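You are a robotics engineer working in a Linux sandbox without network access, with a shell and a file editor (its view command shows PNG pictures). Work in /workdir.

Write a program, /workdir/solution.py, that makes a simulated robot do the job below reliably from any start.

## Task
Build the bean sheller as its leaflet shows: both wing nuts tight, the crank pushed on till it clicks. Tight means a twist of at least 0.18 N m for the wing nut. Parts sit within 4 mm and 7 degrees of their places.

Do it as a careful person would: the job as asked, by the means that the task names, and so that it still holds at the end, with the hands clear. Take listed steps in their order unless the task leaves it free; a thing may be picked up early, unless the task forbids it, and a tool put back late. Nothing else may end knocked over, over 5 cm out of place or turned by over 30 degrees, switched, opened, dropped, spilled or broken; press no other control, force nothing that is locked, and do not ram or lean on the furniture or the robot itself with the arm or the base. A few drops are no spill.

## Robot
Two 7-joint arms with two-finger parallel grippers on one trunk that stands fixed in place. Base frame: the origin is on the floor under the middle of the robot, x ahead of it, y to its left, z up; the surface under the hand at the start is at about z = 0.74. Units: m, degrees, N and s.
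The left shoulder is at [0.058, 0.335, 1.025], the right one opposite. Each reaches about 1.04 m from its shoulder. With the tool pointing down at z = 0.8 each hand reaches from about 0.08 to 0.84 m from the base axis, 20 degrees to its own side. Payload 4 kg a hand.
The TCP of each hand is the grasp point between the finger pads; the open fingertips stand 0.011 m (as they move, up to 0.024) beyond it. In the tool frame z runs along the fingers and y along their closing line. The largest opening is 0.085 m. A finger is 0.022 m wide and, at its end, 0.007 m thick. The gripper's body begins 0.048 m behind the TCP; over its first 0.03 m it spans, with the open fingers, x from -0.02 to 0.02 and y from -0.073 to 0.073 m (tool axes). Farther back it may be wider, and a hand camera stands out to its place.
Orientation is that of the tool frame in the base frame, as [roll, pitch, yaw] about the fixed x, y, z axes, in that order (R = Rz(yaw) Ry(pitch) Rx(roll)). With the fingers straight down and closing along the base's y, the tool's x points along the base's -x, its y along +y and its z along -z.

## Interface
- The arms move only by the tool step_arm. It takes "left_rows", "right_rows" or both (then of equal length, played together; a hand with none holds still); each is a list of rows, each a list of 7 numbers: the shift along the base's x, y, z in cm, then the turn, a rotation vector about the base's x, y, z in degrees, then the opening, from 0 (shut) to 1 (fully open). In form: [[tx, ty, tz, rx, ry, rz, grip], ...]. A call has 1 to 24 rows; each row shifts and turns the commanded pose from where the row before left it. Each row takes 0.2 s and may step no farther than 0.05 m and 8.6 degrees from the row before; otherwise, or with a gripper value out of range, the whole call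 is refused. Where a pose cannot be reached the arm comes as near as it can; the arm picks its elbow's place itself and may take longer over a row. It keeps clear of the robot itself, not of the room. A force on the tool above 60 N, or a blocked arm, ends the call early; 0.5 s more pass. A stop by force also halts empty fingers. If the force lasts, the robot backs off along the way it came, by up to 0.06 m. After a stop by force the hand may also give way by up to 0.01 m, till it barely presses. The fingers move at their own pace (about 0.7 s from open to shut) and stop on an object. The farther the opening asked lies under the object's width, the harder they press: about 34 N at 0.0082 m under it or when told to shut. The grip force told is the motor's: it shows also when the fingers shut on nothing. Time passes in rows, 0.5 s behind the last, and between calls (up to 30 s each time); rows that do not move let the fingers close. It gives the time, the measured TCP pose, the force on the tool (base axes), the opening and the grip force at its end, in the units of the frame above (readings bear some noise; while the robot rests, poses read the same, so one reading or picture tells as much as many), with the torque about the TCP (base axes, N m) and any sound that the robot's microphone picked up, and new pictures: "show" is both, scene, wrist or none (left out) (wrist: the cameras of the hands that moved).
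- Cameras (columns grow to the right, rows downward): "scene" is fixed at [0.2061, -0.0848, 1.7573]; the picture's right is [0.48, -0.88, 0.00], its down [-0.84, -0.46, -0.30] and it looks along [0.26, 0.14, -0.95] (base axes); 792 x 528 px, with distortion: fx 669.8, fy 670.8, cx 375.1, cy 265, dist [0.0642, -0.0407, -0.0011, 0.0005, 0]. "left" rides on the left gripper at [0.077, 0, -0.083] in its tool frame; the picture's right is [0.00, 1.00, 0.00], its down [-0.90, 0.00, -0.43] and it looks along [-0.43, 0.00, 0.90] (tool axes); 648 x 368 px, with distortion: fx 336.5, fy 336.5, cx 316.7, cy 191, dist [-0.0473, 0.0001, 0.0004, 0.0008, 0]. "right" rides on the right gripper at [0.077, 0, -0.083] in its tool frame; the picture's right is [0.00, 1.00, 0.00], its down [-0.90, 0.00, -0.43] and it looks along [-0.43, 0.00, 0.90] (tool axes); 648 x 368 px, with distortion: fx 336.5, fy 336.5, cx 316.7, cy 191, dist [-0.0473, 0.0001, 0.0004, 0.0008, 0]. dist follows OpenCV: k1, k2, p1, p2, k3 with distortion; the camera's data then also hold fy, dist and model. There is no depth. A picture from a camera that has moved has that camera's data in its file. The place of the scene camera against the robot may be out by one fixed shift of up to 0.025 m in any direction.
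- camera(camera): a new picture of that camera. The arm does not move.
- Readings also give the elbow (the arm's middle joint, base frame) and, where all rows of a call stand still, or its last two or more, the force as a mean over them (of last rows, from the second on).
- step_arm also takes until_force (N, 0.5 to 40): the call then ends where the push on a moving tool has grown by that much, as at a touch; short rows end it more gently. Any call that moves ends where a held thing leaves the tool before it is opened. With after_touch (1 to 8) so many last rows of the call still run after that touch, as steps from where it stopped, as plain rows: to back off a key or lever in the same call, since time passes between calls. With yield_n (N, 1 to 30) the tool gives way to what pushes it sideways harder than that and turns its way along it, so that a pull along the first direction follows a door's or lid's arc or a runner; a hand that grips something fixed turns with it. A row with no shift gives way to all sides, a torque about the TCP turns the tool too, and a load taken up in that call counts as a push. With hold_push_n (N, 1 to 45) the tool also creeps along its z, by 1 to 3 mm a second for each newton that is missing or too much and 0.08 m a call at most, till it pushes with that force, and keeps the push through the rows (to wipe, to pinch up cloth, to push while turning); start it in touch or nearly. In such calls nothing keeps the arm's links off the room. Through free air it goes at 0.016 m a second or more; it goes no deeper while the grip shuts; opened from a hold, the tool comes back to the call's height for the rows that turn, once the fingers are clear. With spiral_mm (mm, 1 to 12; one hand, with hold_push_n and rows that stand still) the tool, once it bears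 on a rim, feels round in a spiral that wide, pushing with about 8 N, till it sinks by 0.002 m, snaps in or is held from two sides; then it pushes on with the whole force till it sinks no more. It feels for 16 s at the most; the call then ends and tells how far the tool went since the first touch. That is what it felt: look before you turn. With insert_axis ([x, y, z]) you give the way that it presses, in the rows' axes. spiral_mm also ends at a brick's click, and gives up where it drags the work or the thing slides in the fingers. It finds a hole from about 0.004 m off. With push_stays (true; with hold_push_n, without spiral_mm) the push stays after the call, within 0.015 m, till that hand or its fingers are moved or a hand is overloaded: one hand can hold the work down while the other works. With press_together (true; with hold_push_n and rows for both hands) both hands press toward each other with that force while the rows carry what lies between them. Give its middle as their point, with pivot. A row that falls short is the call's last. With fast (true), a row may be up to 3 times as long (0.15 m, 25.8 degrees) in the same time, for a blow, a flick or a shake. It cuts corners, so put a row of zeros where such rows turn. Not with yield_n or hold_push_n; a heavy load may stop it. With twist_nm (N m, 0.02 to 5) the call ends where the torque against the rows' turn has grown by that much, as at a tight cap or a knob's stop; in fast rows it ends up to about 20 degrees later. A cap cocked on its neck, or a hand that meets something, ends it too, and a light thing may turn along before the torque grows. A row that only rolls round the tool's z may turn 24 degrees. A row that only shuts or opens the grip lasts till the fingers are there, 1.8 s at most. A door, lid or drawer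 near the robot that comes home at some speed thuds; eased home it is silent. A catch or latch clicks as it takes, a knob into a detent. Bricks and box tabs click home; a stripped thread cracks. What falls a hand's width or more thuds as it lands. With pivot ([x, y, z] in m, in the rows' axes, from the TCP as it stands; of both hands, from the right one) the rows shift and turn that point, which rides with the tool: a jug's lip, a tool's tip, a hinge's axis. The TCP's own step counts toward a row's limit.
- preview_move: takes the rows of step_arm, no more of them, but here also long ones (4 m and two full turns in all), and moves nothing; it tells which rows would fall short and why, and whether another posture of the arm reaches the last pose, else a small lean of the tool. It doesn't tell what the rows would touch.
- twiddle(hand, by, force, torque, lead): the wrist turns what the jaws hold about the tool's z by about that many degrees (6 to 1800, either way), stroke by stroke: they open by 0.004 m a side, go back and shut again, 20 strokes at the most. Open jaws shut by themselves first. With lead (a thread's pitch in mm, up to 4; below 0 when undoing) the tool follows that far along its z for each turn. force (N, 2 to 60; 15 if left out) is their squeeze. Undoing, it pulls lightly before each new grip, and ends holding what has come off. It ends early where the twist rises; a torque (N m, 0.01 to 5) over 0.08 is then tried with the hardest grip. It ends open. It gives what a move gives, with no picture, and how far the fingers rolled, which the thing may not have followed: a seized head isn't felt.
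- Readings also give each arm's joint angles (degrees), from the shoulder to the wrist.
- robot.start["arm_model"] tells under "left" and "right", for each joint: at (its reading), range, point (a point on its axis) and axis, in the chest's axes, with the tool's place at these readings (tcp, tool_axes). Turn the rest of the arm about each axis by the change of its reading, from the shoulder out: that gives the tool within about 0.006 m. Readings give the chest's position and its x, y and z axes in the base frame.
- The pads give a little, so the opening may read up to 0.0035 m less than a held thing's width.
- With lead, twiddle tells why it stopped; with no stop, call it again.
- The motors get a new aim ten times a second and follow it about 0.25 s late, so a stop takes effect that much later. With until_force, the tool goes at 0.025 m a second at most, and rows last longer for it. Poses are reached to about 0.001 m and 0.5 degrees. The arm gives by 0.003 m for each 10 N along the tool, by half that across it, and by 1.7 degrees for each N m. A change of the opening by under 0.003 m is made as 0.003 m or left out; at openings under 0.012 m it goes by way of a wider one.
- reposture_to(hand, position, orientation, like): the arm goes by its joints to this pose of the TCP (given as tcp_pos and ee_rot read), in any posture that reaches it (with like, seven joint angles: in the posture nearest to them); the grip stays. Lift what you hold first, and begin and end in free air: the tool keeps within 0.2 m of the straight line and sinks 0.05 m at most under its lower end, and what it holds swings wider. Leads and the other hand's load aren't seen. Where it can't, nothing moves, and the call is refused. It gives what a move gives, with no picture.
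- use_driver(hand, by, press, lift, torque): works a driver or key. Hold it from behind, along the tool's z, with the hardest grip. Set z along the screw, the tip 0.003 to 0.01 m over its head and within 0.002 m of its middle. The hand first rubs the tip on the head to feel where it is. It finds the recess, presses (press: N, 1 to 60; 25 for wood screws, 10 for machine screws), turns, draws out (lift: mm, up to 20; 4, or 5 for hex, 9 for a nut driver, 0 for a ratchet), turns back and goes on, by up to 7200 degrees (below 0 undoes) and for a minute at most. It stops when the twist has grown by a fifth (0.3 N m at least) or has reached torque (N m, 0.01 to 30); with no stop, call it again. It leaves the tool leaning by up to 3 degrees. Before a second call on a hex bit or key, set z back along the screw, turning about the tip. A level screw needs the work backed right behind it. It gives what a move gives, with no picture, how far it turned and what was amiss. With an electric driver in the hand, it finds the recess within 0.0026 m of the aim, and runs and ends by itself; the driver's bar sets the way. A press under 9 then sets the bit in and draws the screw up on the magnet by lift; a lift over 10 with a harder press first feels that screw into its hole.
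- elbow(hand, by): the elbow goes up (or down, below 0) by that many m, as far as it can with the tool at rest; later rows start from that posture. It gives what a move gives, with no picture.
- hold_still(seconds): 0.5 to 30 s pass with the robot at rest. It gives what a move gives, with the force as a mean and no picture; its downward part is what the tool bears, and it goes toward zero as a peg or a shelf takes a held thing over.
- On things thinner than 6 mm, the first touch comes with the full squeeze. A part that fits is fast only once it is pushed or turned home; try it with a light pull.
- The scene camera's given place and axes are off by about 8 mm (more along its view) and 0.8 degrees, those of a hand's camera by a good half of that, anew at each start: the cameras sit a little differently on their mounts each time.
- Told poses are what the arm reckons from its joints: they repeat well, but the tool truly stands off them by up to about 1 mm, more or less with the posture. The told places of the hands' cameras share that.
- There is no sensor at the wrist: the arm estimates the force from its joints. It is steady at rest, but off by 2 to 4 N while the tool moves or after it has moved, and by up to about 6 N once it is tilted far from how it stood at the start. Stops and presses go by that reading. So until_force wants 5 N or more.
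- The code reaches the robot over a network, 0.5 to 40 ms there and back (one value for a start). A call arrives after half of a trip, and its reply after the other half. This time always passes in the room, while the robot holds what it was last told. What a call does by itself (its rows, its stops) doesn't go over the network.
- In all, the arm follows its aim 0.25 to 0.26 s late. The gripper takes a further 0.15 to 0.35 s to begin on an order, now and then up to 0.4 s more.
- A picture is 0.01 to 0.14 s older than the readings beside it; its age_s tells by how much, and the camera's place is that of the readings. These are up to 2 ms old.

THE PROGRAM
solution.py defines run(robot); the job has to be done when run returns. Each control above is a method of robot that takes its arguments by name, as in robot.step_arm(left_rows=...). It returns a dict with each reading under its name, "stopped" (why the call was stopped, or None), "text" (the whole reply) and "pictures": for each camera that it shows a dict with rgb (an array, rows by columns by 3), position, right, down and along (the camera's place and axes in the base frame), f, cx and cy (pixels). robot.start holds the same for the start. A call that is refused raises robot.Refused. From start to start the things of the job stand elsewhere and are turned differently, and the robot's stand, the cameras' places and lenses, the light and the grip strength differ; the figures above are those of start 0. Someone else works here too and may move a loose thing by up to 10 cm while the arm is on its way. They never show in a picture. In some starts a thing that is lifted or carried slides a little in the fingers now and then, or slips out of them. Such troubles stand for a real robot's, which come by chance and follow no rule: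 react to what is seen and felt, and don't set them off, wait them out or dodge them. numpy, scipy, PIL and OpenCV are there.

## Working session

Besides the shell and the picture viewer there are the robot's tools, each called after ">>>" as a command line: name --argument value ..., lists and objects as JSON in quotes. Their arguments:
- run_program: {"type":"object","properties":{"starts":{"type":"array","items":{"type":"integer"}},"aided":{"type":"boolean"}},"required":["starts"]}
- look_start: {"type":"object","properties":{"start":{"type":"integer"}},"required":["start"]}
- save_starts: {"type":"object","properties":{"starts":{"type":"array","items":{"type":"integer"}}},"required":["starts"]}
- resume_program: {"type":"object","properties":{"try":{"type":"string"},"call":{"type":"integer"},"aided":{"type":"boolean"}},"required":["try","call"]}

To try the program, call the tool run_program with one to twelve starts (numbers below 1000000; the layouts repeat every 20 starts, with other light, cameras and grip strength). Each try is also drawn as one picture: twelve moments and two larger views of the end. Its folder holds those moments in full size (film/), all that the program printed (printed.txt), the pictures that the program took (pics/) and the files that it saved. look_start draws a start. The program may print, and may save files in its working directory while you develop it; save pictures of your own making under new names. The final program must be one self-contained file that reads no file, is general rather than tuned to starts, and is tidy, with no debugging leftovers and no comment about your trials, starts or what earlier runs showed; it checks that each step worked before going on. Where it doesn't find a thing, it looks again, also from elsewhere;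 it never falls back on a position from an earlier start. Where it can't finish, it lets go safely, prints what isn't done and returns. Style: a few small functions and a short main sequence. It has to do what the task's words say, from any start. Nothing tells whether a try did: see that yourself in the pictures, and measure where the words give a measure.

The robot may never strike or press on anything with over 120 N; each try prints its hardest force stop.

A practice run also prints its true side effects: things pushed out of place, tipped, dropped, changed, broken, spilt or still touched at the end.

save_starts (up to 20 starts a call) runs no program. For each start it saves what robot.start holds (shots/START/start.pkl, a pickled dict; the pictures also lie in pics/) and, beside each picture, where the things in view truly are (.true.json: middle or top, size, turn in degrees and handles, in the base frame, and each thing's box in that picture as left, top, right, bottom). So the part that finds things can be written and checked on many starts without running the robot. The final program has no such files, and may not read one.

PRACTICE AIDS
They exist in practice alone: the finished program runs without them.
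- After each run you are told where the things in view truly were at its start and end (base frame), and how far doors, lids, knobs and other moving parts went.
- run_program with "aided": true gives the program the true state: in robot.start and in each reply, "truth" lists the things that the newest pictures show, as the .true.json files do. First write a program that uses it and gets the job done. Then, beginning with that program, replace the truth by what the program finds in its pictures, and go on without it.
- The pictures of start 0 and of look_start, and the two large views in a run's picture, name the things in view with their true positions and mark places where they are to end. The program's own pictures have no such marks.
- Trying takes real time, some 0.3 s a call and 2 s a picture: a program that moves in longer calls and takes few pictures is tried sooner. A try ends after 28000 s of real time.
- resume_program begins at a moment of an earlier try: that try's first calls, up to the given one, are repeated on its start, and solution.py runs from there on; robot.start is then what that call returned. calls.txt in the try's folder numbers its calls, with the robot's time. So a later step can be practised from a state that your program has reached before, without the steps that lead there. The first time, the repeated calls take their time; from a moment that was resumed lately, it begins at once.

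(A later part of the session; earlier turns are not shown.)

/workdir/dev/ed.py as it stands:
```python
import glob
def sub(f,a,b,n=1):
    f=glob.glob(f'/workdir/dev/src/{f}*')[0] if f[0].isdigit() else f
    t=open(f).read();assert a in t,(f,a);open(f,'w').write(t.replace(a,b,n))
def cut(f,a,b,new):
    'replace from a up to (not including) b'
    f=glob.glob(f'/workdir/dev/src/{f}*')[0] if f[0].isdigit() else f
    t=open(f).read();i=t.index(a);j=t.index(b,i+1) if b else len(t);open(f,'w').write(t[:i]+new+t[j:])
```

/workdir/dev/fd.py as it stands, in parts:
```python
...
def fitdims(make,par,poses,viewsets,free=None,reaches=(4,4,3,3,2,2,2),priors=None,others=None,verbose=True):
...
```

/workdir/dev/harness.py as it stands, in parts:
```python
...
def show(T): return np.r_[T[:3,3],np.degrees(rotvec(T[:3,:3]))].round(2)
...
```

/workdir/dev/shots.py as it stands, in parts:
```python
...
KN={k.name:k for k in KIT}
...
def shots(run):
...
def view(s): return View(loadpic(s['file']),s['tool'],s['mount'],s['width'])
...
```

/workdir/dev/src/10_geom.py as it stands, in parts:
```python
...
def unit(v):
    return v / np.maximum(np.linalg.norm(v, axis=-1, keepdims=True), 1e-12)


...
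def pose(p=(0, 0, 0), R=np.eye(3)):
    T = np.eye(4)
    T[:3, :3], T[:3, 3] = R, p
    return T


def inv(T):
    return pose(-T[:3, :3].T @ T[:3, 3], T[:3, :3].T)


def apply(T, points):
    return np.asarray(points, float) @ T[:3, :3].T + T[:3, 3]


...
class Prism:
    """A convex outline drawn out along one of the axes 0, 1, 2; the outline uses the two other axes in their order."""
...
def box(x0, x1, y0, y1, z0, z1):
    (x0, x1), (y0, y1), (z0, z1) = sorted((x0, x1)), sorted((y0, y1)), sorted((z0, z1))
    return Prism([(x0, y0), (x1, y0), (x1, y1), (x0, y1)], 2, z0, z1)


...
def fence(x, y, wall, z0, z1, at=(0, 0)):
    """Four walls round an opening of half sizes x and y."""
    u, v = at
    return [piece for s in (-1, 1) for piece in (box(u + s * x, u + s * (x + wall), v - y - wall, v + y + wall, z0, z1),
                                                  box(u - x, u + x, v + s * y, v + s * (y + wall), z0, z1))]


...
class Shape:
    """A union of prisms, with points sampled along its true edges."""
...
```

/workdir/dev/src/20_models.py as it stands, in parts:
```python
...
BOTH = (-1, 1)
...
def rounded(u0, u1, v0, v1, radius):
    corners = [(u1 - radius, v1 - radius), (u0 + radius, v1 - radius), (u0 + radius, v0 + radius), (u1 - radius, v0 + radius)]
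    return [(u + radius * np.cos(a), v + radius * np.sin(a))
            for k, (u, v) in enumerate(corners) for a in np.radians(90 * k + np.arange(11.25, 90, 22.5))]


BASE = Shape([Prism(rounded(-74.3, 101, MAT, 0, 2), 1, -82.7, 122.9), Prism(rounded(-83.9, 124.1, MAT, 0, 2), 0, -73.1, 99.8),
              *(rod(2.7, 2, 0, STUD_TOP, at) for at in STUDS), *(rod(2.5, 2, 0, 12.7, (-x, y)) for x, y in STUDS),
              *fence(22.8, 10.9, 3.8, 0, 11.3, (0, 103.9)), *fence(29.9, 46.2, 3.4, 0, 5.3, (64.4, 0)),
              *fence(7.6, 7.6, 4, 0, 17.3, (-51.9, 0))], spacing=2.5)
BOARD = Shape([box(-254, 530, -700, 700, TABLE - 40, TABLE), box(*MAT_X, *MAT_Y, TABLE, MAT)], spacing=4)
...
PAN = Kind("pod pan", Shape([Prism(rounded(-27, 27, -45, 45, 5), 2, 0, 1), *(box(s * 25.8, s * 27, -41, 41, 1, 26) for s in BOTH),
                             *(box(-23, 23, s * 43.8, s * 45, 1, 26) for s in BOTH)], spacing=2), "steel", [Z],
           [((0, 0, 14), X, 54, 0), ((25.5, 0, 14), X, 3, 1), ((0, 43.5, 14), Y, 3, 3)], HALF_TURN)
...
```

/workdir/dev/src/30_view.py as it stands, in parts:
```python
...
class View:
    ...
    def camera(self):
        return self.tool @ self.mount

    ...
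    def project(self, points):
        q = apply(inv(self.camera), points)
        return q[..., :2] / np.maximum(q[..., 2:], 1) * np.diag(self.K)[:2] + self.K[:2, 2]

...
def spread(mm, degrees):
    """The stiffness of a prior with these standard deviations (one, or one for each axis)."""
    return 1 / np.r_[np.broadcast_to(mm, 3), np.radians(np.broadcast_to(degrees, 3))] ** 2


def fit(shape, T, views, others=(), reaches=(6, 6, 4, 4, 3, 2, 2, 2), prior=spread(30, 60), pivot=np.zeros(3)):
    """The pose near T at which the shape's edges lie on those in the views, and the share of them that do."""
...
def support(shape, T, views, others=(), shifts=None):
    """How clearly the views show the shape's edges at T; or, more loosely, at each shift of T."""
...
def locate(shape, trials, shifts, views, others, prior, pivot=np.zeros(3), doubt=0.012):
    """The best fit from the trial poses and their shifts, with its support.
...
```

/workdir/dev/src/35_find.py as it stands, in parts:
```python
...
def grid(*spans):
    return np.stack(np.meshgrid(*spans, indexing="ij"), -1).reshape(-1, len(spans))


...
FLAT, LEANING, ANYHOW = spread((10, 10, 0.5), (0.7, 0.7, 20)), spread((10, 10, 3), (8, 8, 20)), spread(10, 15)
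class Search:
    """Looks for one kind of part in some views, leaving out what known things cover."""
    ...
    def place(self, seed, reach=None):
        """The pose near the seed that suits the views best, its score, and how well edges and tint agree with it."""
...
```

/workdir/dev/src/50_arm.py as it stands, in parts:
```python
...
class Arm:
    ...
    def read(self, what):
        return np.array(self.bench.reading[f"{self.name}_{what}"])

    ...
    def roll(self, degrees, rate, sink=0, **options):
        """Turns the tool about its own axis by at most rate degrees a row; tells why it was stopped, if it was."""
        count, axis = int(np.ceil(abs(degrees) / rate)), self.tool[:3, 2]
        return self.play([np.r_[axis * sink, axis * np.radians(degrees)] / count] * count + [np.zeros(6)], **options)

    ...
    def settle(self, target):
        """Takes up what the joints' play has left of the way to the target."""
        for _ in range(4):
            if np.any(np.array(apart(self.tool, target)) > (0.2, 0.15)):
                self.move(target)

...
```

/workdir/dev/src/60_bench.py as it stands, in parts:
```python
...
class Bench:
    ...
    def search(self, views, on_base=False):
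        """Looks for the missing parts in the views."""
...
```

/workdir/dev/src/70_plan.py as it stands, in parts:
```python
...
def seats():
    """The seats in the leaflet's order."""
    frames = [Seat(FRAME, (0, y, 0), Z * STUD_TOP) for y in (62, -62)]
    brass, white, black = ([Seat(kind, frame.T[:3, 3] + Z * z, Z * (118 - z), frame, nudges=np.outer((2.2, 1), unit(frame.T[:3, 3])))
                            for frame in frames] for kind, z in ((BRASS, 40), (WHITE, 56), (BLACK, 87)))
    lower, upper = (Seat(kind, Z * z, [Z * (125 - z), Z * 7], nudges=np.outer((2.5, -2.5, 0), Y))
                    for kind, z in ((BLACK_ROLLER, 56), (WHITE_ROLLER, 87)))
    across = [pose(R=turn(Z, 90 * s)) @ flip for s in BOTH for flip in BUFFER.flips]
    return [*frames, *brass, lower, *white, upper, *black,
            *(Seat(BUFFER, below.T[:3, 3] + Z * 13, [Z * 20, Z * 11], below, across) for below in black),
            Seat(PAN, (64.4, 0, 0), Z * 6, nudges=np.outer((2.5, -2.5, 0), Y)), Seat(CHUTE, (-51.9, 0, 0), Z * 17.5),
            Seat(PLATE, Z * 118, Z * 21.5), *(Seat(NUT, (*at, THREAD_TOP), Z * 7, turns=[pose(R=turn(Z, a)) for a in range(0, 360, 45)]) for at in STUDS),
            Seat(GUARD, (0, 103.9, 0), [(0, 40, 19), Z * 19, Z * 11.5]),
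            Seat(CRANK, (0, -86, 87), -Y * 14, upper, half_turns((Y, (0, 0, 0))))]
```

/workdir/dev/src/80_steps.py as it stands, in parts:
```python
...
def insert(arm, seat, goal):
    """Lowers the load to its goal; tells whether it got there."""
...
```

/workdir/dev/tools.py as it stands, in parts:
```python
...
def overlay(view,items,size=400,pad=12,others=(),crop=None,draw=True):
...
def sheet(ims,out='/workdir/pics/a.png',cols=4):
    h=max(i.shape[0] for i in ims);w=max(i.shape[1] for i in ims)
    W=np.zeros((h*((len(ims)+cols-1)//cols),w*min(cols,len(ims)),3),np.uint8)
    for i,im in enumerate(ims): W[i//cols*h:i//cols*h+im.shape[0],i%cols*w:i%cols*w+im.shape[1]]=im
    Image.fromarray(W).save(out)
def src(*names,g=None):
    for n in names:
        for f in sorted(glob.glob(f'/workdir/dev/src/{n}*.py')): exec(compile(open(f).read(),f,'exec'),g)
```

```bash
cd /workdir/dev; cat > p1.py <<'EOF'
from shots import *
import sys,re
src('40','50','60',g=globals())
def one(run):
    S=shots(run);out=[]
    for l in open(f'/workdir/runs/{run}/log.txt'):
        m=re.search(r'\] move (.*?) (left|right) \S+ \[(.*?)\]',l)
        if m: k=m.group(1);tp=np.array(m.group(3).split(),float)[:3]
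        m=re.search(r'^\[(\d+) .*before grasp \[.*?\] (\S+)',l)
        if m and int(m.group(1)) in S:
            s=S[int(m.group(1))];kind=KN[k];v=view(s)
            T=min((T for n,T in s['parts'] if n==k),key=lambda T:np.linalg.norm(apply(T,kind.shape.centre)-tp))
            se=Search(kind,[v],[(KN[n].shape,P) for n,P in s['parts'] if P is not T])
            t0=time.time();a=se.settle(T,[0],FLAT);b=se.place(apply(T,kind.patch.centre),7)
            d=min((np.linalg.norm(apply(b[1]@A-a[1],kind.shape.corners),axis=1).max() for A in ([pose()] if 0 else kind.alike)))
            out.append(f'{run} {s["n"]} {k:14s} old {a[0]:.0f} {a[2]} new {b[0]:.0f} {b[2]} ratio {b[0]/a[0]:.2f} d {d:.1f} {time.time()-t0:.1f}s')
    return out
if __name__=='__main__':
    from multiprocessing import Pool
    cv2.setNumThreads(1)
    with Pool(2) as p:
        for o in p.imap(one,sys.argv[1:]):
            for l in o:
                if float(l.split('ratio ')[1].split()[0])>1.06 or float(l.split(' d ')[1].split()[0])>5 or 'chute' in l: print(l)
EOF
OMP_NUM_THREADS=1 python3 p1.py 012_start{0,21,22,23,36,6} 017_start36 013_start36
```

```text
012_start0 181 black roller   old 463 [0.29 0.63] new 543 [0.36 0.66] ratio 1.17 d 2.5 0.3s
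012_start0 533 pod pan        old 972 [0.26 0.8 ] new 859 [0.19 0.88] ratio 0.88 d 7.6 0.3s
012_start0 572 feed chute     old 852 [0.36 1.  ] new 857 [0.37 1.  ] ratio 1.01 d 1.2 0.9s
012_start0 595 feed chute     old 775 [0.33 1.  ] new 767 [0.33 1.  ] ratio 0.99 d 1.1 0.5s
012_start21 182 black roller   old 530 [0.27 0.79] new 582 [0.32 0.81] ratio 1.10 d 4.3 0.3s
012_start21 507 feed chute     old 908 [0.36 1.  ] new 901 [0.35 1.  ] ratio 0.99 d 1.0 0.5s
012_start22 290 white roller   old 267 [ 0.33 -0.49] new 300 [ 0.36 -0.48] ratio 1.13 d 3.1 0.3s
012_start22 482 pod pan        old 725 [0.25 0.44] new 694 [0.23 0.53] ratio 0.96 d 12.6 0.3s
012_start22 521 feed chute     old 669 [0.27 0.87] new 751 [0.36 0.93] ratio 1.12 d 81.5 0.8s
012_start23 473 pod pan        old 851 [0.21 0.77] new 920 [0.22 0.9 ] ratio 1.08 d 7.2 0.3s
012_start23 508 feed chute     old 861 [0.37 1.  ] new 856 [0.37 1.  ] ratio 0.99 d 0.7 0.9s
012_start36 107 brass bearing  old 238 [0.4  0.42] new 256 [0.39 0.56] ratio 1.07 d 1.0 0.2s
012_start36 307 white roller   old 508 [0.34 0.56] new 550 [0.35 0.58] ratio 1.08 d 2.9 0.3s
012_start36 513 feed chute     old 967 [0.4 1. ] new 972 [0.41 1.  ] ratio 1.01 d 0.8 0.5s
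012_start6 203 black roller   old 472 [0.3  0.76] new 524 [0.35 0.74] ratio 1.11 d 1.5 0.3s
012_start6 487 pod pan        old 880 [0.23 0.74] new 999 [0.28 0.8 ] ratio 1.13 d 13.6 0.3s
012_start6 526 feed chute     old 829 [0.38 1.  ] new 831 [0.38 1.  ] ratio 1.00 d 0.7 0.5s
017_start36 582 wing nut       old 45 [0.04 0.56] new 161 [0.32 0.71] ratio 3.60 d 7.8 0.4s
017_start36 596 wing nut       old 15 [ 0.07 -0.25] new 84 [ 0.22 -0.  ] ratio 5.47 d 8.1 0.4s
017_start36 610 wing nut       old 21 [ 0.09 -0.27] new 85 [ 0.23 -0.03] ratio 3.97 d 7.9 0.4s
017_start36 624 wing nut       old 6 [ 0.04 -0.23] new 83 [ 0.22 -0.03] ratio 12.87 d 8.3 0.4s
017_start36 638 wing nut       old 18 [ 0.07 -0.13] new 79 [ 0.22 -0.03] ratio 4.38 d 7.6 0.4s
017_start36 652 wing nut       old 21 [ 0.07 -0.15] new 81 [ 0.22 -0.01] ratio 3.88 d 8.3 0.4s
017_start36 666 wing nut       old 14 [ 0.06 -0.21] new 80 [0.21 0.02] ratio 5.66 d 7.9 0.4s
017_start36 680 wing nut       old 19 [ 0.08 -0.2 ] new 79 [ 0.22 -0.03] ratio 4.18 d 7.9 0.4s
013_start36 581 wing nut       old 19 [ 0.09 -0.29] new 90 [ 0.25 -0.1 ] ratio 4.63 d 8.4 0.4s
013_start36 596 wing nut       old 25 [ 0.09 -0.17] new 78 [ 0.22 -0.08] ratio 3.07 d 7.9 0.4s
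013_start36 610 wing nut       old 17 [ 0.08 -0.25] new 78 [ 0.21 -0.05] ratio 4.68 d 7.6 0.4s
013_start36 624 wing nut       old 24 [ 0.1  -0.27] new 79 [ 0.22 -0.09] ratio 3.29 d 7.5 0.4s
013_start36 648 wing nut       old 50 [ 0.14 -0.04] new 131 [0.33 0.15] ratio 2.61 d 5.7 0.3s
```

```bash
cd /workdir/dev; cat > n2.py <<'EOF'
from shots import *
import re,sys
def grab(runs,k):
    out=[]
    for run in runs:
        S=shots(run)
        for l in open(f'/workdir/runs/{run}/log.txt'):
            m=re.search(r'\] move (.*?) (left|right) \S+ \[(.*?)\]',l)
            if m: kk=m.group(1);tp=np.array(m.group(3).split(),float)[:3]
            m=re.search(r'^\[(\d+) .*(before grasp|in hand|seated)',l)
            if m and kk==k and int(m.group(1)) in S:
                s=S[int(m.group(1))]
                T=s['tool']@s['hold'] if s['load']==k else min((T for n,T in s['parts'] if n==k),key=lambda T:np.linalg.norm(apply(T,KN[k].shape.centre)-(tp if m.group(2)[0]=='b' else 0)))
                out.append((run,s,T,m.group(2)))
    return out
if __name__=='__main__':
    G=grab(['012_start0','012_start23','012_start6'],'pod pan')
    sheet([overlay(view(s),[(PAN.shape,T)],size=530,draw=d) for r,s,T,w in G[:5]+[G[-4]] for d in (False,)],cols=3)
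EOF
python3 n2.py
```

```text
(no output)
```

View /workdir/pics/a.png

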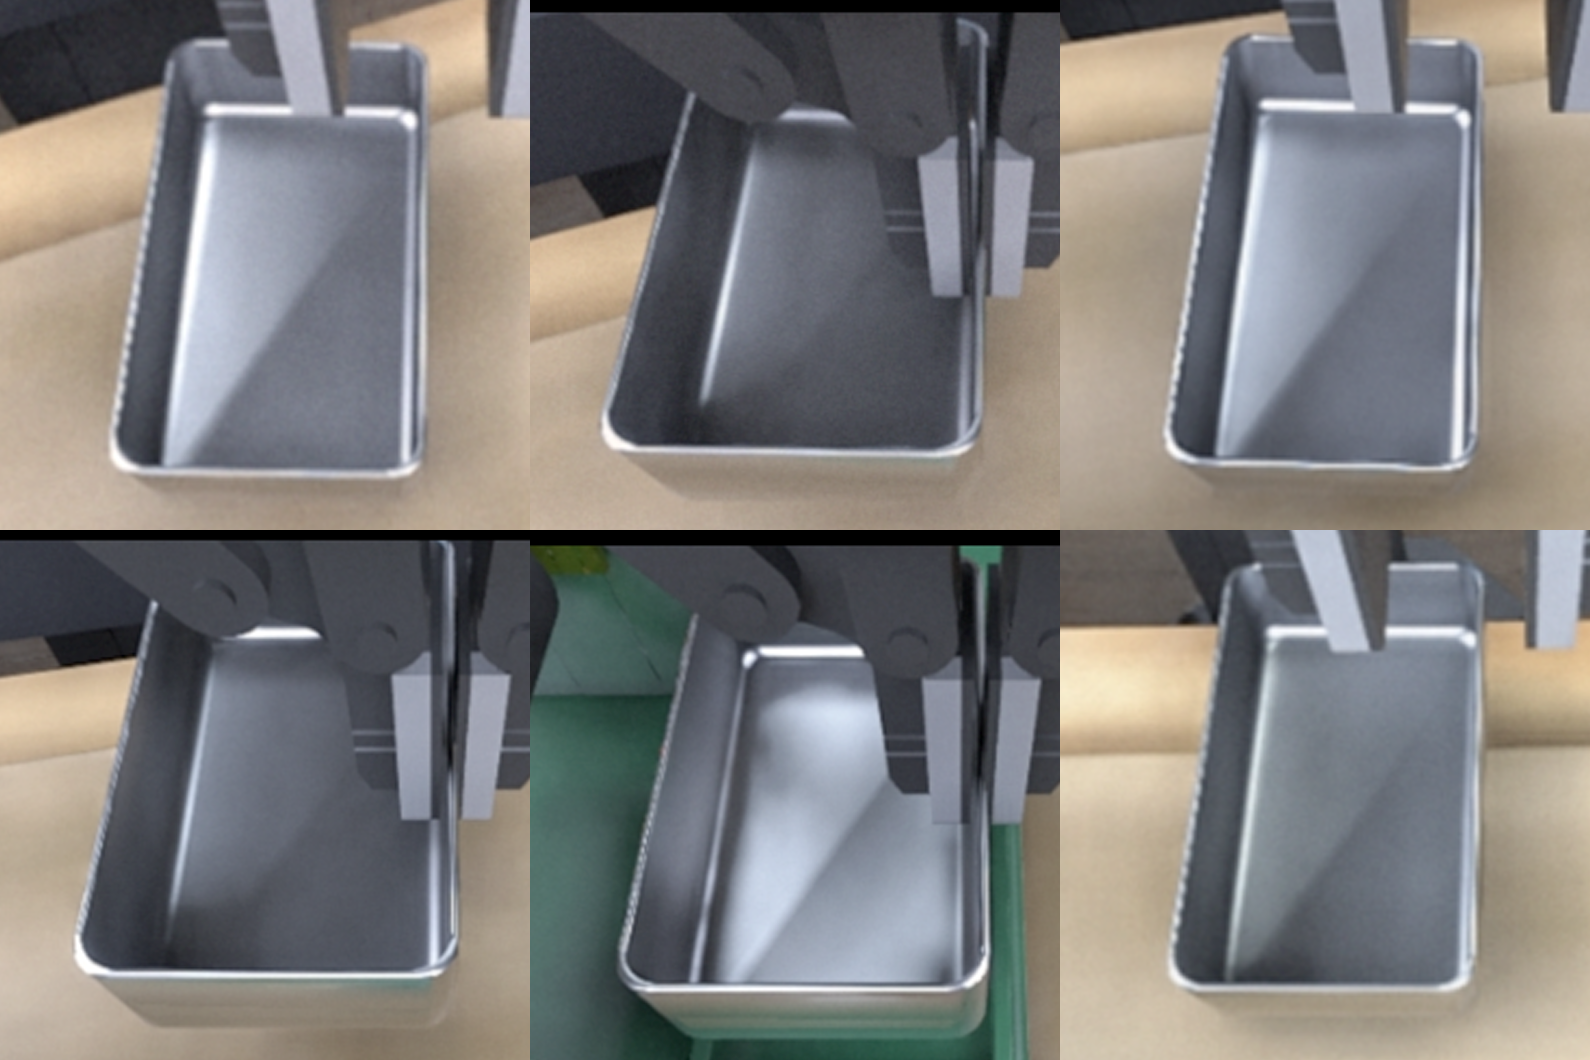

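```bash
cd /workdir/dev; cat > n3.py <<'EOF'
from n2 import *
from scipy.spatial import cKDTree
exec(open('fd.py').read().split('\n',2)[2])
def loop(pts,z):
    P=np.insert(np.array(pts),2,z,axis=1);return [(a,b,Z,Z,False) for a,b in zip(P,np.roll(P,-1,0))]
def make(hx,hy,h,r,w,i1,z1,bx,by):
    return Shape([Prism(rounded(-bx,bx,-by,by,r),2,0,1)],[*loop(rounded(-hx,hx,-hy,hy,r),h),*loop(rounded(-hx+w,hx-w,-hy+w,hy-w,r-w),h)],2)
def make(hx,hy,h,r,w,i1,z1,bx,by):
    o,i=np.array(rounded(-hx,hx,-hy,hy,r)),np.array(rounded(-hx+w,hx-w,-hy+w,hy-w,r-w))
    return Shape([Prism(o,2,0,z1),*(Prism([o[k-1],o[k],i[k],i[k-1]],2,z1,h) for k in range(16))],spacing=2)
par=dict(hx=27,hy=45,h=26,r=5,w=1.2,i1=3,z1=1.5,bx=27,by=45)
G=grab(['012_start0','012_start21','012_start22','012_start23','012_start36','012_start6'],'pod pan')
S0=make(**par);V=[[view(s)] for r,s,T,w in G]
P=[fit(S0,T,v,prior=spread(3,2))[0] for (r,s,T,w),v in zip(G,V)]
par,P=fitdims(make,par,P,V,free=['hx','hy','h','r','w','z1'],priors=[spread(2,1) if w[0]=='i' else spread((5,5,.4),(.3,.3,5)) for r,s,T,w in G])
S=make(**par)
for (r,s,T,w),v,p in zip(G,V,P): print(r,s['n'],w,show(inv(T)@p),round(support(PAN.shape,T,v),2),round(support(S,p,v),2))
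sheet([overlay(v[0],[(S,T)],size=530) for T,v in list(zip(P,V))[:6]],cols=3)
EOF
python3 n3.py; grep -h "pod pan" -A22 ../runs/012_start{0,23}/log.txt | grep -v found | sed -n '/move pod/,/saved/p' | cut -c1-170
```

```text
share 0.40 {'hx': 27.19, 'hy': 45.49, 'h': 24.46, 'r': 5.13, 'w': 1.11, 'z1': -0.02}
012_start0 507 before grasp [ 0.99  1.12 -1.57  0.41 -3.75 -0.35] 0.27 0.35
012_start0 516 in hand [-0.19  0.41  1.48  0.15 -0.2  -0.11] 0.28 0.3
012_start0 533 before grasp [ 0.81  0.69  0.51  0.37 -2.71 -1.54] 0.31 0.38
012_start0 542 in hand [ 0.5   1.33  1.48  0.9  -1.77 -0.49] 0.29 0.37
012_start0 546 in hand [ 0.51 -0.56 -0.1  -0.92 -1.05  0.41] 0.19 0.38
012_start0 566 seated [-0.51 -1.26  1.05 -0.19  4.6   0.91] 0.23 0.31
012_start21 464 before grasp [-0.59  2.58 -1.49  0.26  0.06 -0.6 ] 0.27 0.34
012_start21 473 in hand [-0.19 -0.01  1.5   0.18 -0.4   0.14] 0.23 0.32
012_start21 477 in hand [-0.15  0.18  1.2  -0.32  0.75  0.05] 0.38 0.41
012_start21 501 seated [ 0.81 -0.57  0.28 -0.86  0.24  0.61] 0.23 0.27
012_start22 482 before grasp [ 0.18 -0.2  -0.06 -1.04 -2.4   0.18] 0.29 0.36
012_start22 491 in hand [-0.44  0.77  0.45 -0.1   0.08 -0.  ] 0.29 0.32
012_start22 495 in hand [ 0.28  0.2   0.82 -0.34 -0.07 -0.24] 0.36 0.41
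012_start22 516 seated [ 0.13 -0.32  1.5   1.37  3.8   1.72] 0.21 0.31
012_start23 473 before grasp [-0.23  1.86 -1.71  0.55 -2.26 -1.01] 0.28 0.3
012_start23 482 in hand [-0.21  1.39  0.76 -0.24 -0.44 -0.5 ] 0.24 0.29
012_start23 486 in hand [-0.45  0.2   0.5  -0.49  0.02  0.39] 0.3 0.35
012_start23 503 seated [ 0.69  0.3  -0.39  1.22  1.91  0.74] 0.22 0.27
012_start36 477 before grasp [-0.18  1.74 -1.08  0.74  0.82  0.01] 0.35 0.4
012_start36 486 in hand [-0.42 -1.03  0.9  -0.2   0.05 -0.05] 0.28 0.38
012_start36 490 in hand [-0.11 -0.08  0.71  1.45 -0.13 -0.24] 0.39 0.4
012_start36 507 seated [ 0.96 -0.29 -1.07  0.42  1.22 -0.06] 0.29 0.33
012_start6 487 before grasp [ 0.73  1.22  0.39 -0.62 -2.08 -0.86] 0.28 0.31
012_start6 496 in hand [ 0.23  1.43  1.91  1.78 -1.37 -0.74] 0.24 0.3
012_start6 500 in hand [-1.31  0.66 -0.87 -0.7   0.78  0.43] 0.35 0.38
012_start6 520 seated [ 0.16 -0.46  1.17 -0.07  3.43 -0.12] 0.24 0.29
[504 1058s] move pod pan right 4.4 [-176.87   19.28   18.78 -176.38   33.81    0.59] [  89.9     0.     33.25  127.28 -127.28    0.  ] True
[507 1064s] before grasp [ 0.06  0.92 -0.78  1.32 -1.38 -0.82] 0.24 TRUE [ 1.4 -1.3  1.4] tilt 0 vs 2
[514 1073s] gripped 2.9 29.3 [-0.91 -2.1   0.9 ] [-0.18 -0.41 -0.5  -0.67 -0.06 -0.12]
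[516 1075s] in hand [ 0.26  0.14 -0.41  0.11 -0.24  0.13] 0.29 2.9 TRUE [ 1.1  0.8 -1.1] tilt 2 vs 2
[517 1076s] SNAG the pod pan has left the fingers
[530 1113s] move pod pan left 4.6 [-165.78   51.05   18.68 -178.61   17.71    0.28] [  89.9     0.     33.25  127.28 -127.28    0.  ] True
[533 1122s] before grasp [ 0.07  0.3  -0.29  0.68 -0.73 -1.36] 0.26 TRUE [ 0.8 -0.3  1.1] tilt 0 vs 1
[540 1131s] gripped 2.9 29.1 [0.31 1.9  6.6 ] [-0.05 -0.26 -0.73 -0.31  0.16 -0.07]
[542 1133s] in hand [-0.47  0.07 -0.13  0.46 -1.    0.39] 0.36 2.9 TRUE [ 2.1 -0.3 -0.7] tilt 1 vs 2
[546 1143s] in hand [-0.1  -0.25  3.76 -0.42 -0.05 -0.35] 0.4 2.9 TRUE [ 0.8 -0.9 -1.2] tilt 1 vs 0
[546 1143s] base seen [-0.38 -0.14  0.63 -0.06  0.02  0.09] 0.52
[553 1150s] sink stopped in row 6 (left hand): the force on the tool changed  [-0.06 -0.17  4.24  0.12  0.48  0.15] [-0.49  2.2   3.6 ]
[554 1152s] nudge False [-0.32  2.12  3.82  0.02 -0.02  0.26] [ 0.3 -1.5  5.4]
[555 1154s] nudge False [ 0.07  0.45  2.89  0.42 -0.32 -0.33] [-0.89  3.    5.5 ]
[556 1155s] nudge False [ 0.81  0.1   2.2  -0.08  0.38  0.15] [-1.39  4.    6.3 ]
[557 1156s] sink None [ 1.23 -0.06  0.08  0.22 -0.12  0.06] [0.31 3.9  8.3 ]
[566 1175s] seated [ 0.42 -0.25  1.91  0.09  2.25  0.26] 0.34 3.05 TRUE [ 0.6 -1.   3. ] tilt 7 vs 0
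[567 1176s] == saved 12 pod pan
[468 959s] move pod pan right 4.6 [-177.93  129.34   19.57 -132.56 -120.74    1.9 ] [  89.9     0.     33.25  127.28 -127.28    0.  ] True
[473 972s] before grasp [ 0.37 -0.55 -0.33  0.16  0.05  0.19] 0.21 TRUE [ 0.6 -0.3  0.6] tilt 0 vs 2
[480 982s] gripped 2.7 36.8 [ 0.5 -0.3  1.9] [-0.14  0.17 -0.18 -0.33 -0.32  0.26]
[482 983s] in hand [-1.07  0.25  0.6  -0.03 -0.51  0.3 ] 0.3 2.7 TRUE [ 1.7 -0.7 -0.7] tilt 1 vs 2
[486 996s] in hand [ 0.12 -0.25 -0.08 -0.75 -0.11 -0.56] 0.36 2.7 TRUE [ 0.2 -0.6 -0.5] tilt 1 vs 1
[486 996s] base seen [ 0.28 -0.42  0.89 -0.07 -0.04  0.11] 0.34
[493 1004s] sink None [ 0.48  0.49 -0.27  0.39  0.21  0.24] [ 1.6 -0.8  2.3]
[494 1005s] nudge False [ 0.56  0.79 -0.61  0.09 -0.09 -0.16] [ 1.99 -3.8   5.2 ]
[495 1007s] nudge False [ 0.38  0.6  -0.79  0.29 -0.29 -0.16] [ 2.6  -0.41  5.3 ]
[496 1008s] nudge False [ 0.4   0.61 -0.86  0.29  0.01 -0.16] [3.4  2.29 5.2 ]
[497 1009s] sink None [ 0.28  0.34 -0.48 -0.11  0.21  0.14] [3.2  1.89 5.9 ]
[503 1015s] seated [ 0.63 -1.69  1.8  -0.91 -0.34  0.11] 0.34 2.66 TRUE [ 0.6 -1.   0. ] tilt 0 vs 0
[504 1016s] == saved 12 pod pan
```

View /workdir/pics/a.png

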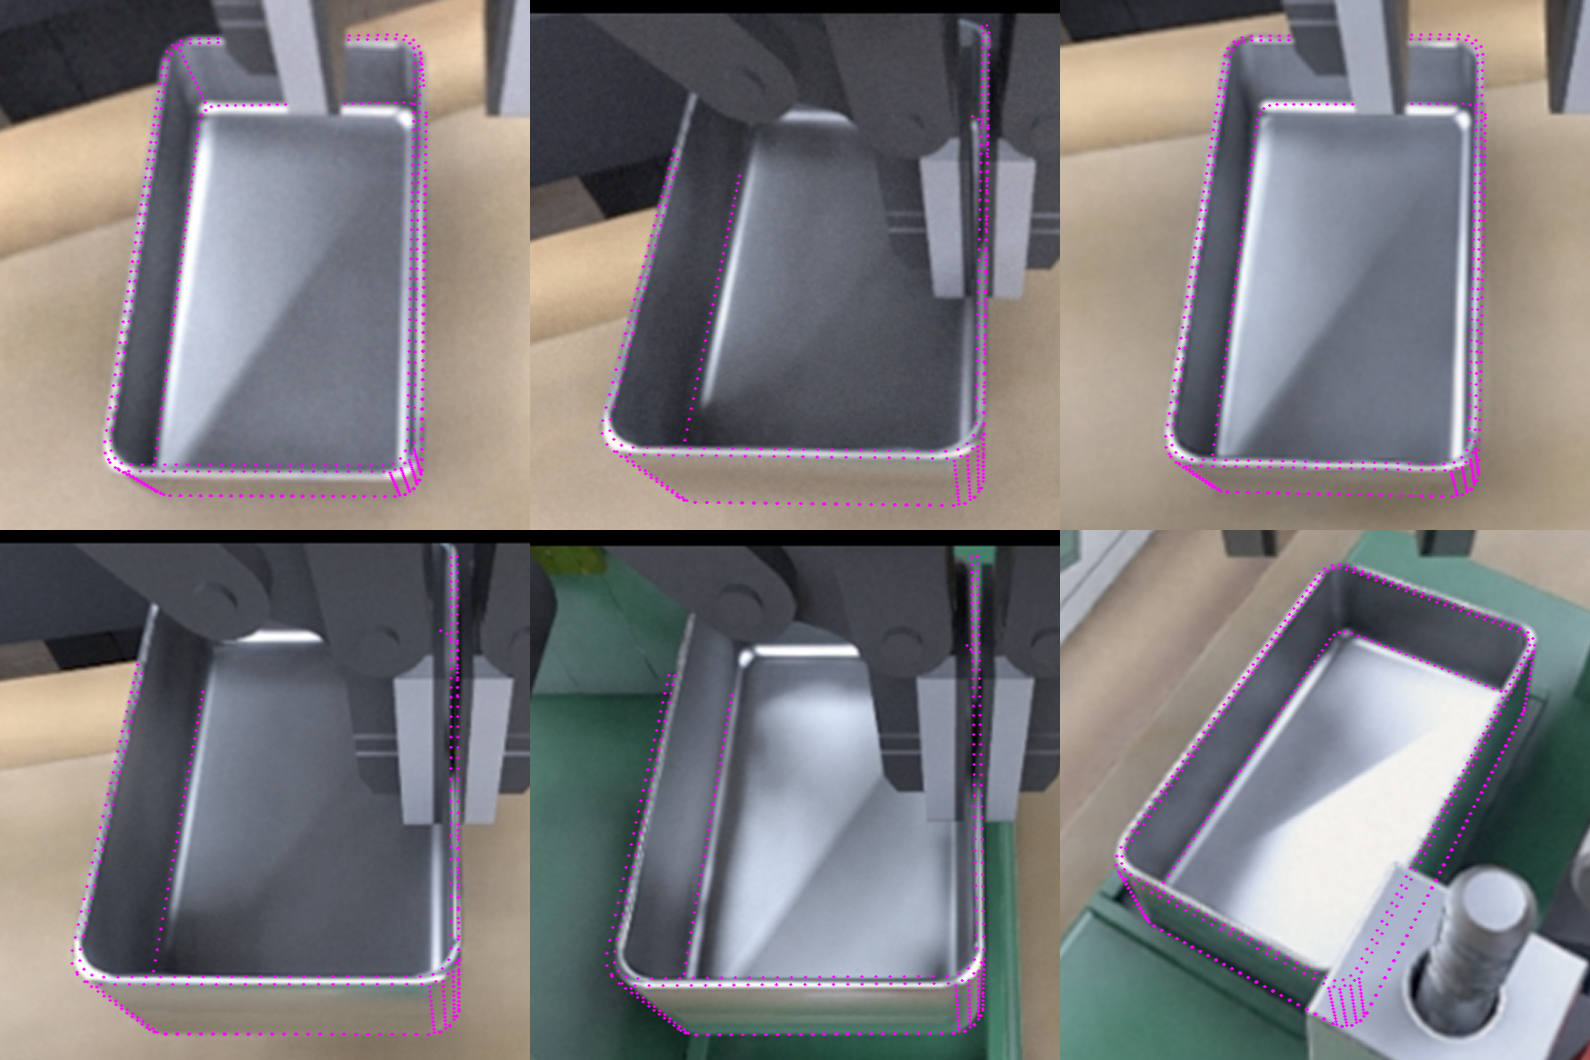

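```bash
cd /workdir/dev; cat > n4.py <<'EOF'
from n2 import *
from scipy.spatial import cKDTree
exec(open('fd.py').read().split('\n',2)[2])
def walls(x0,x1,x2,x3,y0,y1,y2,y3,h): return [box(x0,x1,y0,y3,0,h),box(x2,x3,y0,y3,0,h),box(x1,x2,y0,y1,0,h),box(x1,x2,y2,y3,0,h)]
def make(**p):
    g=lambda k:[p[k+n] for n in 'x0 x1 x2 x3 y0 y1 y2 y3 h'.split()]
    return Shape([*BASE.pieces[:6],*walls(*g('p')),*walls(*g('g')),*walls(*g('c'))],spacing=2)
par={}
for k,(x,y,w,h,u,v) in dict(p=(29.9,46.2,3.4,5.3,64.4,0),g=(22.8,10.9,3.8,11.3,0,103.9),c=(7.6,7.6,4,17.3,-51.9,0)).items():
    par.update({k+'x0':u-x-w,k+'x1':u-x,k+'x2':u+x,k+'x3':u+x+w,k+'y0':v-y-w,k+'y1':v-y,k+'y2':v+y,k+'y3':v+y+w,k+'h':h})
V=[];O=[]
for run in ['012_start0','012_start21','012_start22','012_start23','012_start36','012_start6']:
    S=shots(run);c=[]
    for n,s in S.items():
        if n<45: continue
        cam=s['tool']@s['mount'];d=np.array([50,0,0])-cam[:3,3]
        if np.linalg.norm(d)<300 and unit(d)@cam[:3,2]>0.85 and not any(k=='pod pan' and abs(T[0,3]-64)<5 for k,T in s['parts']): c.append(s)
    for s in c[::max(1,len(c)//6)]:
        V.append([view(s)]);O.append([(KN[n].shape,T) for n,T in s['parts']]+([(KN[s['load']].shape,s['tool']@s['hold'])] if s['load'] else []))
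print(len(V))
P=[fit(BASE,pose(),v,o,prior=spread(1,.2))[0] for v,o in zip(V,O)]
p2,P=fitdims(make,par,P,V,priors=[spread(1,.2)]*len(V),others=O,reaches=(4,3,3,2,2))
print({k:round(p2[k]-par[k],1) for k in par});S=make(**p2)
ims=[]
for v,T,o in list(zip(V,P,O))[::len(V)//3][:3]:
    c=v[0].project(np.array([64.,0,0]));r=62*336/np.linalg.norm(v[0].camera[:3,3]-(64,0,0))
    ims+=[overlay(v[0],[(S,T)],size=530,others=o,crop=(*c,r),draw=d) for d in (0,1)]
sheet(ims[::2]+ims[1::2],cols=3)
EOF
python3 n4.py
```

```text
43
share 0.55 {'px0': 30.32, 'px1': 33.98, 'px2': 94.0, 'px3': 97.92, 'py0': -49.7, 'py1': -45.93, 'py2': 46.16, 'py3': 49.6, 'ph': 5.46, 'gx0': -26.46, 'gx1': -22.73, 'gx2': 22.63, 'gx3': 26.54, 'gy0': 89.16, 'gy1': 92.6, 'gy2': 114.63, 'gy3': 118.42, 'gh': 11.71, 'cx0': -63.37, 'cx1': -59.65, 'cx2': -44.19, 'cx3': -40.25, 'cy0': -11.61, 'cy1': -7.64, 'cy2': 7.87, 'cy3': 11.59, 'ch': 17.7}
{'px0': np.float64(-0.8), 'px1': np.float64(-0.5), 'px2': np.float64(-0.3), 'px3': np.float64(0.2), 'py0': np.float64(-0.1), 'py1': np.float64(0.3), 'py2': np.float64(-0.0), 'py3': np.float64(-0.0), 'ph': np.float64(0.2), 'gx0': np.float64(0.1), 'gx1': np.float64(0.1), 'gx2': np.float64(-0.2), 'gx3': np.float64(-0.1), 'gy0': np.float64(-0.0), 'gy1': np.float64(-0.4), 'gy2': np.float64(-0.2), 'gy3': np.float64(-0.2), 'gh': np.float64(0.4), 'cx0': np.float64(0.1), 'cx1': np.float64(-0.2), 'cx2': np.float64(0.1), 'cx3': np.float64(0.0), 'cy0': np.float64(-0.0), 'cy1': np.float64(-0.0), 'cy2': np.float64(0.3), 'cy3': np.float64(-0.0), 'ch': np.float64(0.4)}
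```

View /workdir/pics/a.png

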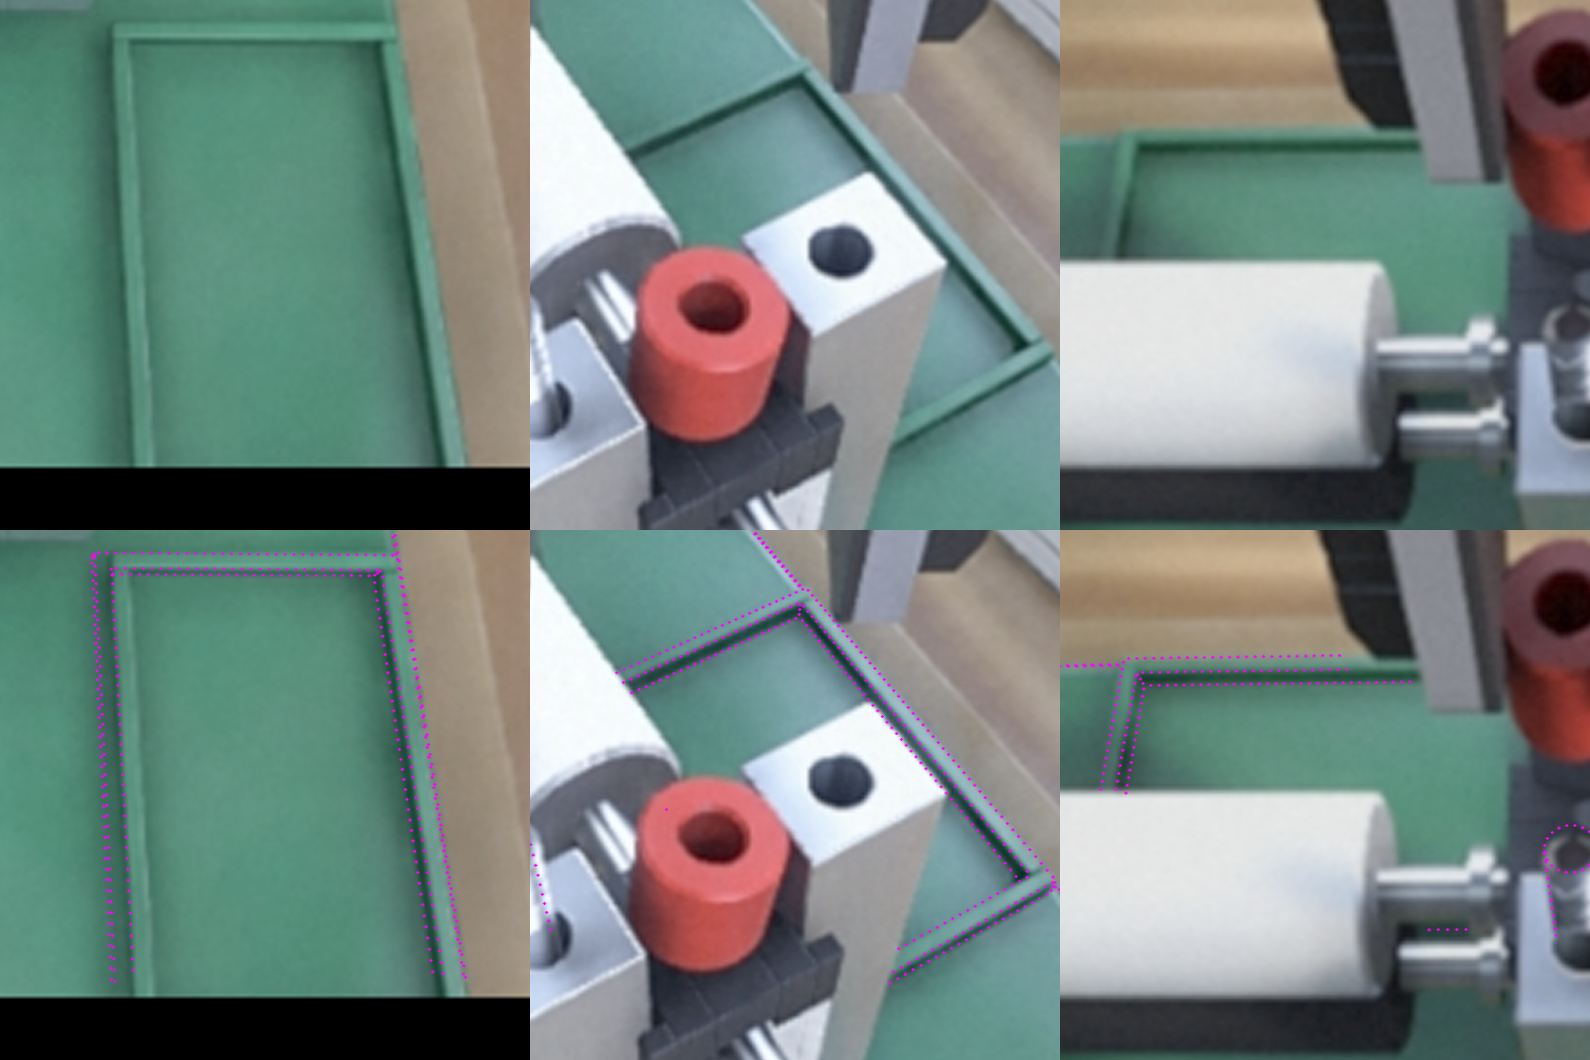

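```bash
cd /workdir/dev; python3 - <<'EOF'
from ed import *
sub('20','''*fence(22.8, 10.9, 3.8, 0, 11.3, (0, 103.9)), *fence(29.9, 46.2, 3.4, 0, 5.3, (64.4, 0)),
              *fence(7.6, 7.6, 4, 0, 17.3, (-51.9, 0))]''','''*fence(22.7, 11, 3.8, 0, 11.7, (0, 103.8)), *fence(28, 46, 3.8, 0, 5.6, (66, 0)),
              *fence(7.7, 7.7, 3.9, 0, 17.7, (-51.9, 0))]''')
sub('70','(64.4, 0, 0)','(66, 0, 0)')
t=open('n3.py').read()
i=t.index('def make');j=t.index('G=grab')
t=t[:i]+'''def make(hx,hy,h,w,zw,i):
    return Shape([box(-hx+i,hx-i,-hy+i,hy-i,0,1),*(box(s*(hx-w),s*hx,-hy+4,hy-4,zw,h) for s in BOTH),*(box(-hx+4,hx-4,s*(hy-w),s*hy,zw,h) for s in BOTH)],spacing=2)
par=dict(hx=27,hy=45,h=26,w=1.2,zw=2.5,i=3.5)
'''+t[j:].replace("free=['hx','hy','h','r','w','z1']","free=['hx','hy','w','zw','i']").replace("P=[fit(S0,T,v,prior=spread(3,2))[0]","P=[locate(S0,[T],grid(*[np.arange(-2,3)]*3),v,[],spread(3,2),doubt=0)[0]")
open('n3.py','w').write(t)
EOF
python3 n3.py; python3 n4.py | tail -1 >/dev/null;  sed -i 's/p=(29.9,46.2,3.4,5.3,64.4,0)/p=(28,46,3.8,5.6,66,0)/' n4.py; python3 n4.py | head -2; python3 n3.py >/dev/null
```

```text
share 0.45 {'hx': 26.96, 'hy': 45.08, 'w': 1.2, 'zw': 2.01, 'i': 3.39}
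012_start0 507 before grasp [-0.24 -0.43 -1.1   0.78  2.07 -0.31] 0.27 0.37
012_start0 516 in hand [ 0.64 -0.45  1.13 -0.04 -1.62 -0.15] 0.28 0.3
012_start0 533 before grasp [-0.86  0.78 -1.2   0.96  1.66 -1.51] 0.31 0.38
012_start0 542 in hand [ 0.63  0.59  0.53  0.61 -1.51 -0.36] 0.29 0.35
012_start0 546 in hand [ 1.39 -0.99 -1.18 -0.07  0.26  0.18] 0.19 0.32
012_start0 566 seated [ 0.62 -1.49  0.62  0.12  1.09  0.15] 0.23 0.31
012_start21 464 before grasp [-0.19  1.99 -1.73  0.37 -0.44 -0.69] 0.27 0.33
012_start21 473 in hand [ 0.22 -0.1   0.7   0.98 -0.85  0.03] 0.23 0.3
012_start21 477 in hand [ 0.02 -0.51  0.14 -0.62  0.56  0.02] 0.38 0.37
012_start21 501 seated [ 1.29 -0.96 -0.77  0.1  -0.25 -0.17] 0.23 0.27
012_start22 482 before grasp [-0.06 -0.62 -0.79 -0.91 -1.21  0.05] 0.29 0.35
012_start22 491 in hand [ 0.53 -0.22  0.43 -0.3  -1.62 -0.05] 0.29 0.32
012_start22 495 in hand [-0.23 -0.42 -0.58 -0.53  1.53 -0.21] 0.36 0.35
012_start22 516 seated [ 1.6  -0.62 -0.13 -0.02  1.14  0.22] 0.21 0.29
012_start23 473 before grasp [-1.9   1.4  -1.24 -0.48  1.63 -0.94] 0.28 0.31
012_start23 482 in hand [-0.76  0.73 -0.94 -0.59  1.2  -0.27] 0.24 0.31
012_start23 486 in hand [ 1.81 -0.8   0.83 -0.47 -0.3   0.41] 0.3 0.29
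012_start23 503 seated [ 2.18  0.23 -1.49  1.46 -1.32  0.2 ] 0.22 0.33
012_start36 477 before grasp [-0.14  1.26 -2.09  0.72  0.27 -0.03] 0.35 0.41
012_start36 486 in hand [-0.6  -0.23 -0.12  0.2   0.95 -0.3 ] 0.28 0.37
012_start36 490 in hand [ 0.16  0.57 -0.24  1.54 -0.24 -0.18] 0.39 0.37
012_start36 507 seated [ 0.28  0.57 -1.3   0.68  1.7  -0.09] 0.29 0.32
012_start6 487 before grasp [-1.04  2.32 -1.81  1.48  2.15 -0.99] 0.28 0.37
012_start6 496 in hand [ 0.11  0.89  0.5   1.51 -0.59 -0.62] 0.24 0.3
012_start6 500 in hand [-0.13 -0.42  0.03 -0.62  1.46  0.44] 0.35 0.35
012_start6 520 seated [ 0.46 -1.59 -0.19 -0.27  2.33  0.01] 0.24 0.31
43
share 0.57 {'px0': 34.09, 'px1': 37.8, 'px2': 93.97, 'px3': 97.89, 'py0': -49.72, 'py1': -45.94, 'py2': 46.14, 'py3': 49.58, 'ph': 5.48, 'gx0': -26.44, 'gx1': -22.74, 'gx2': 22.61, 'gx3': 26.53, 'gy0': 89.15, 'gy1': 92.59, 'gy2': 114.62, 'gy3': 118.41, 'gh': 11.75, 'cx0': -63.37, 'cx1': -59.66, 'cx2': -44.19, 'cx3': -40.27, 'cy0': -11.62, 'cy1': -7.65, 'cy2': 7.86, 'cy3': 11.59, 'ch': 17.72}
```

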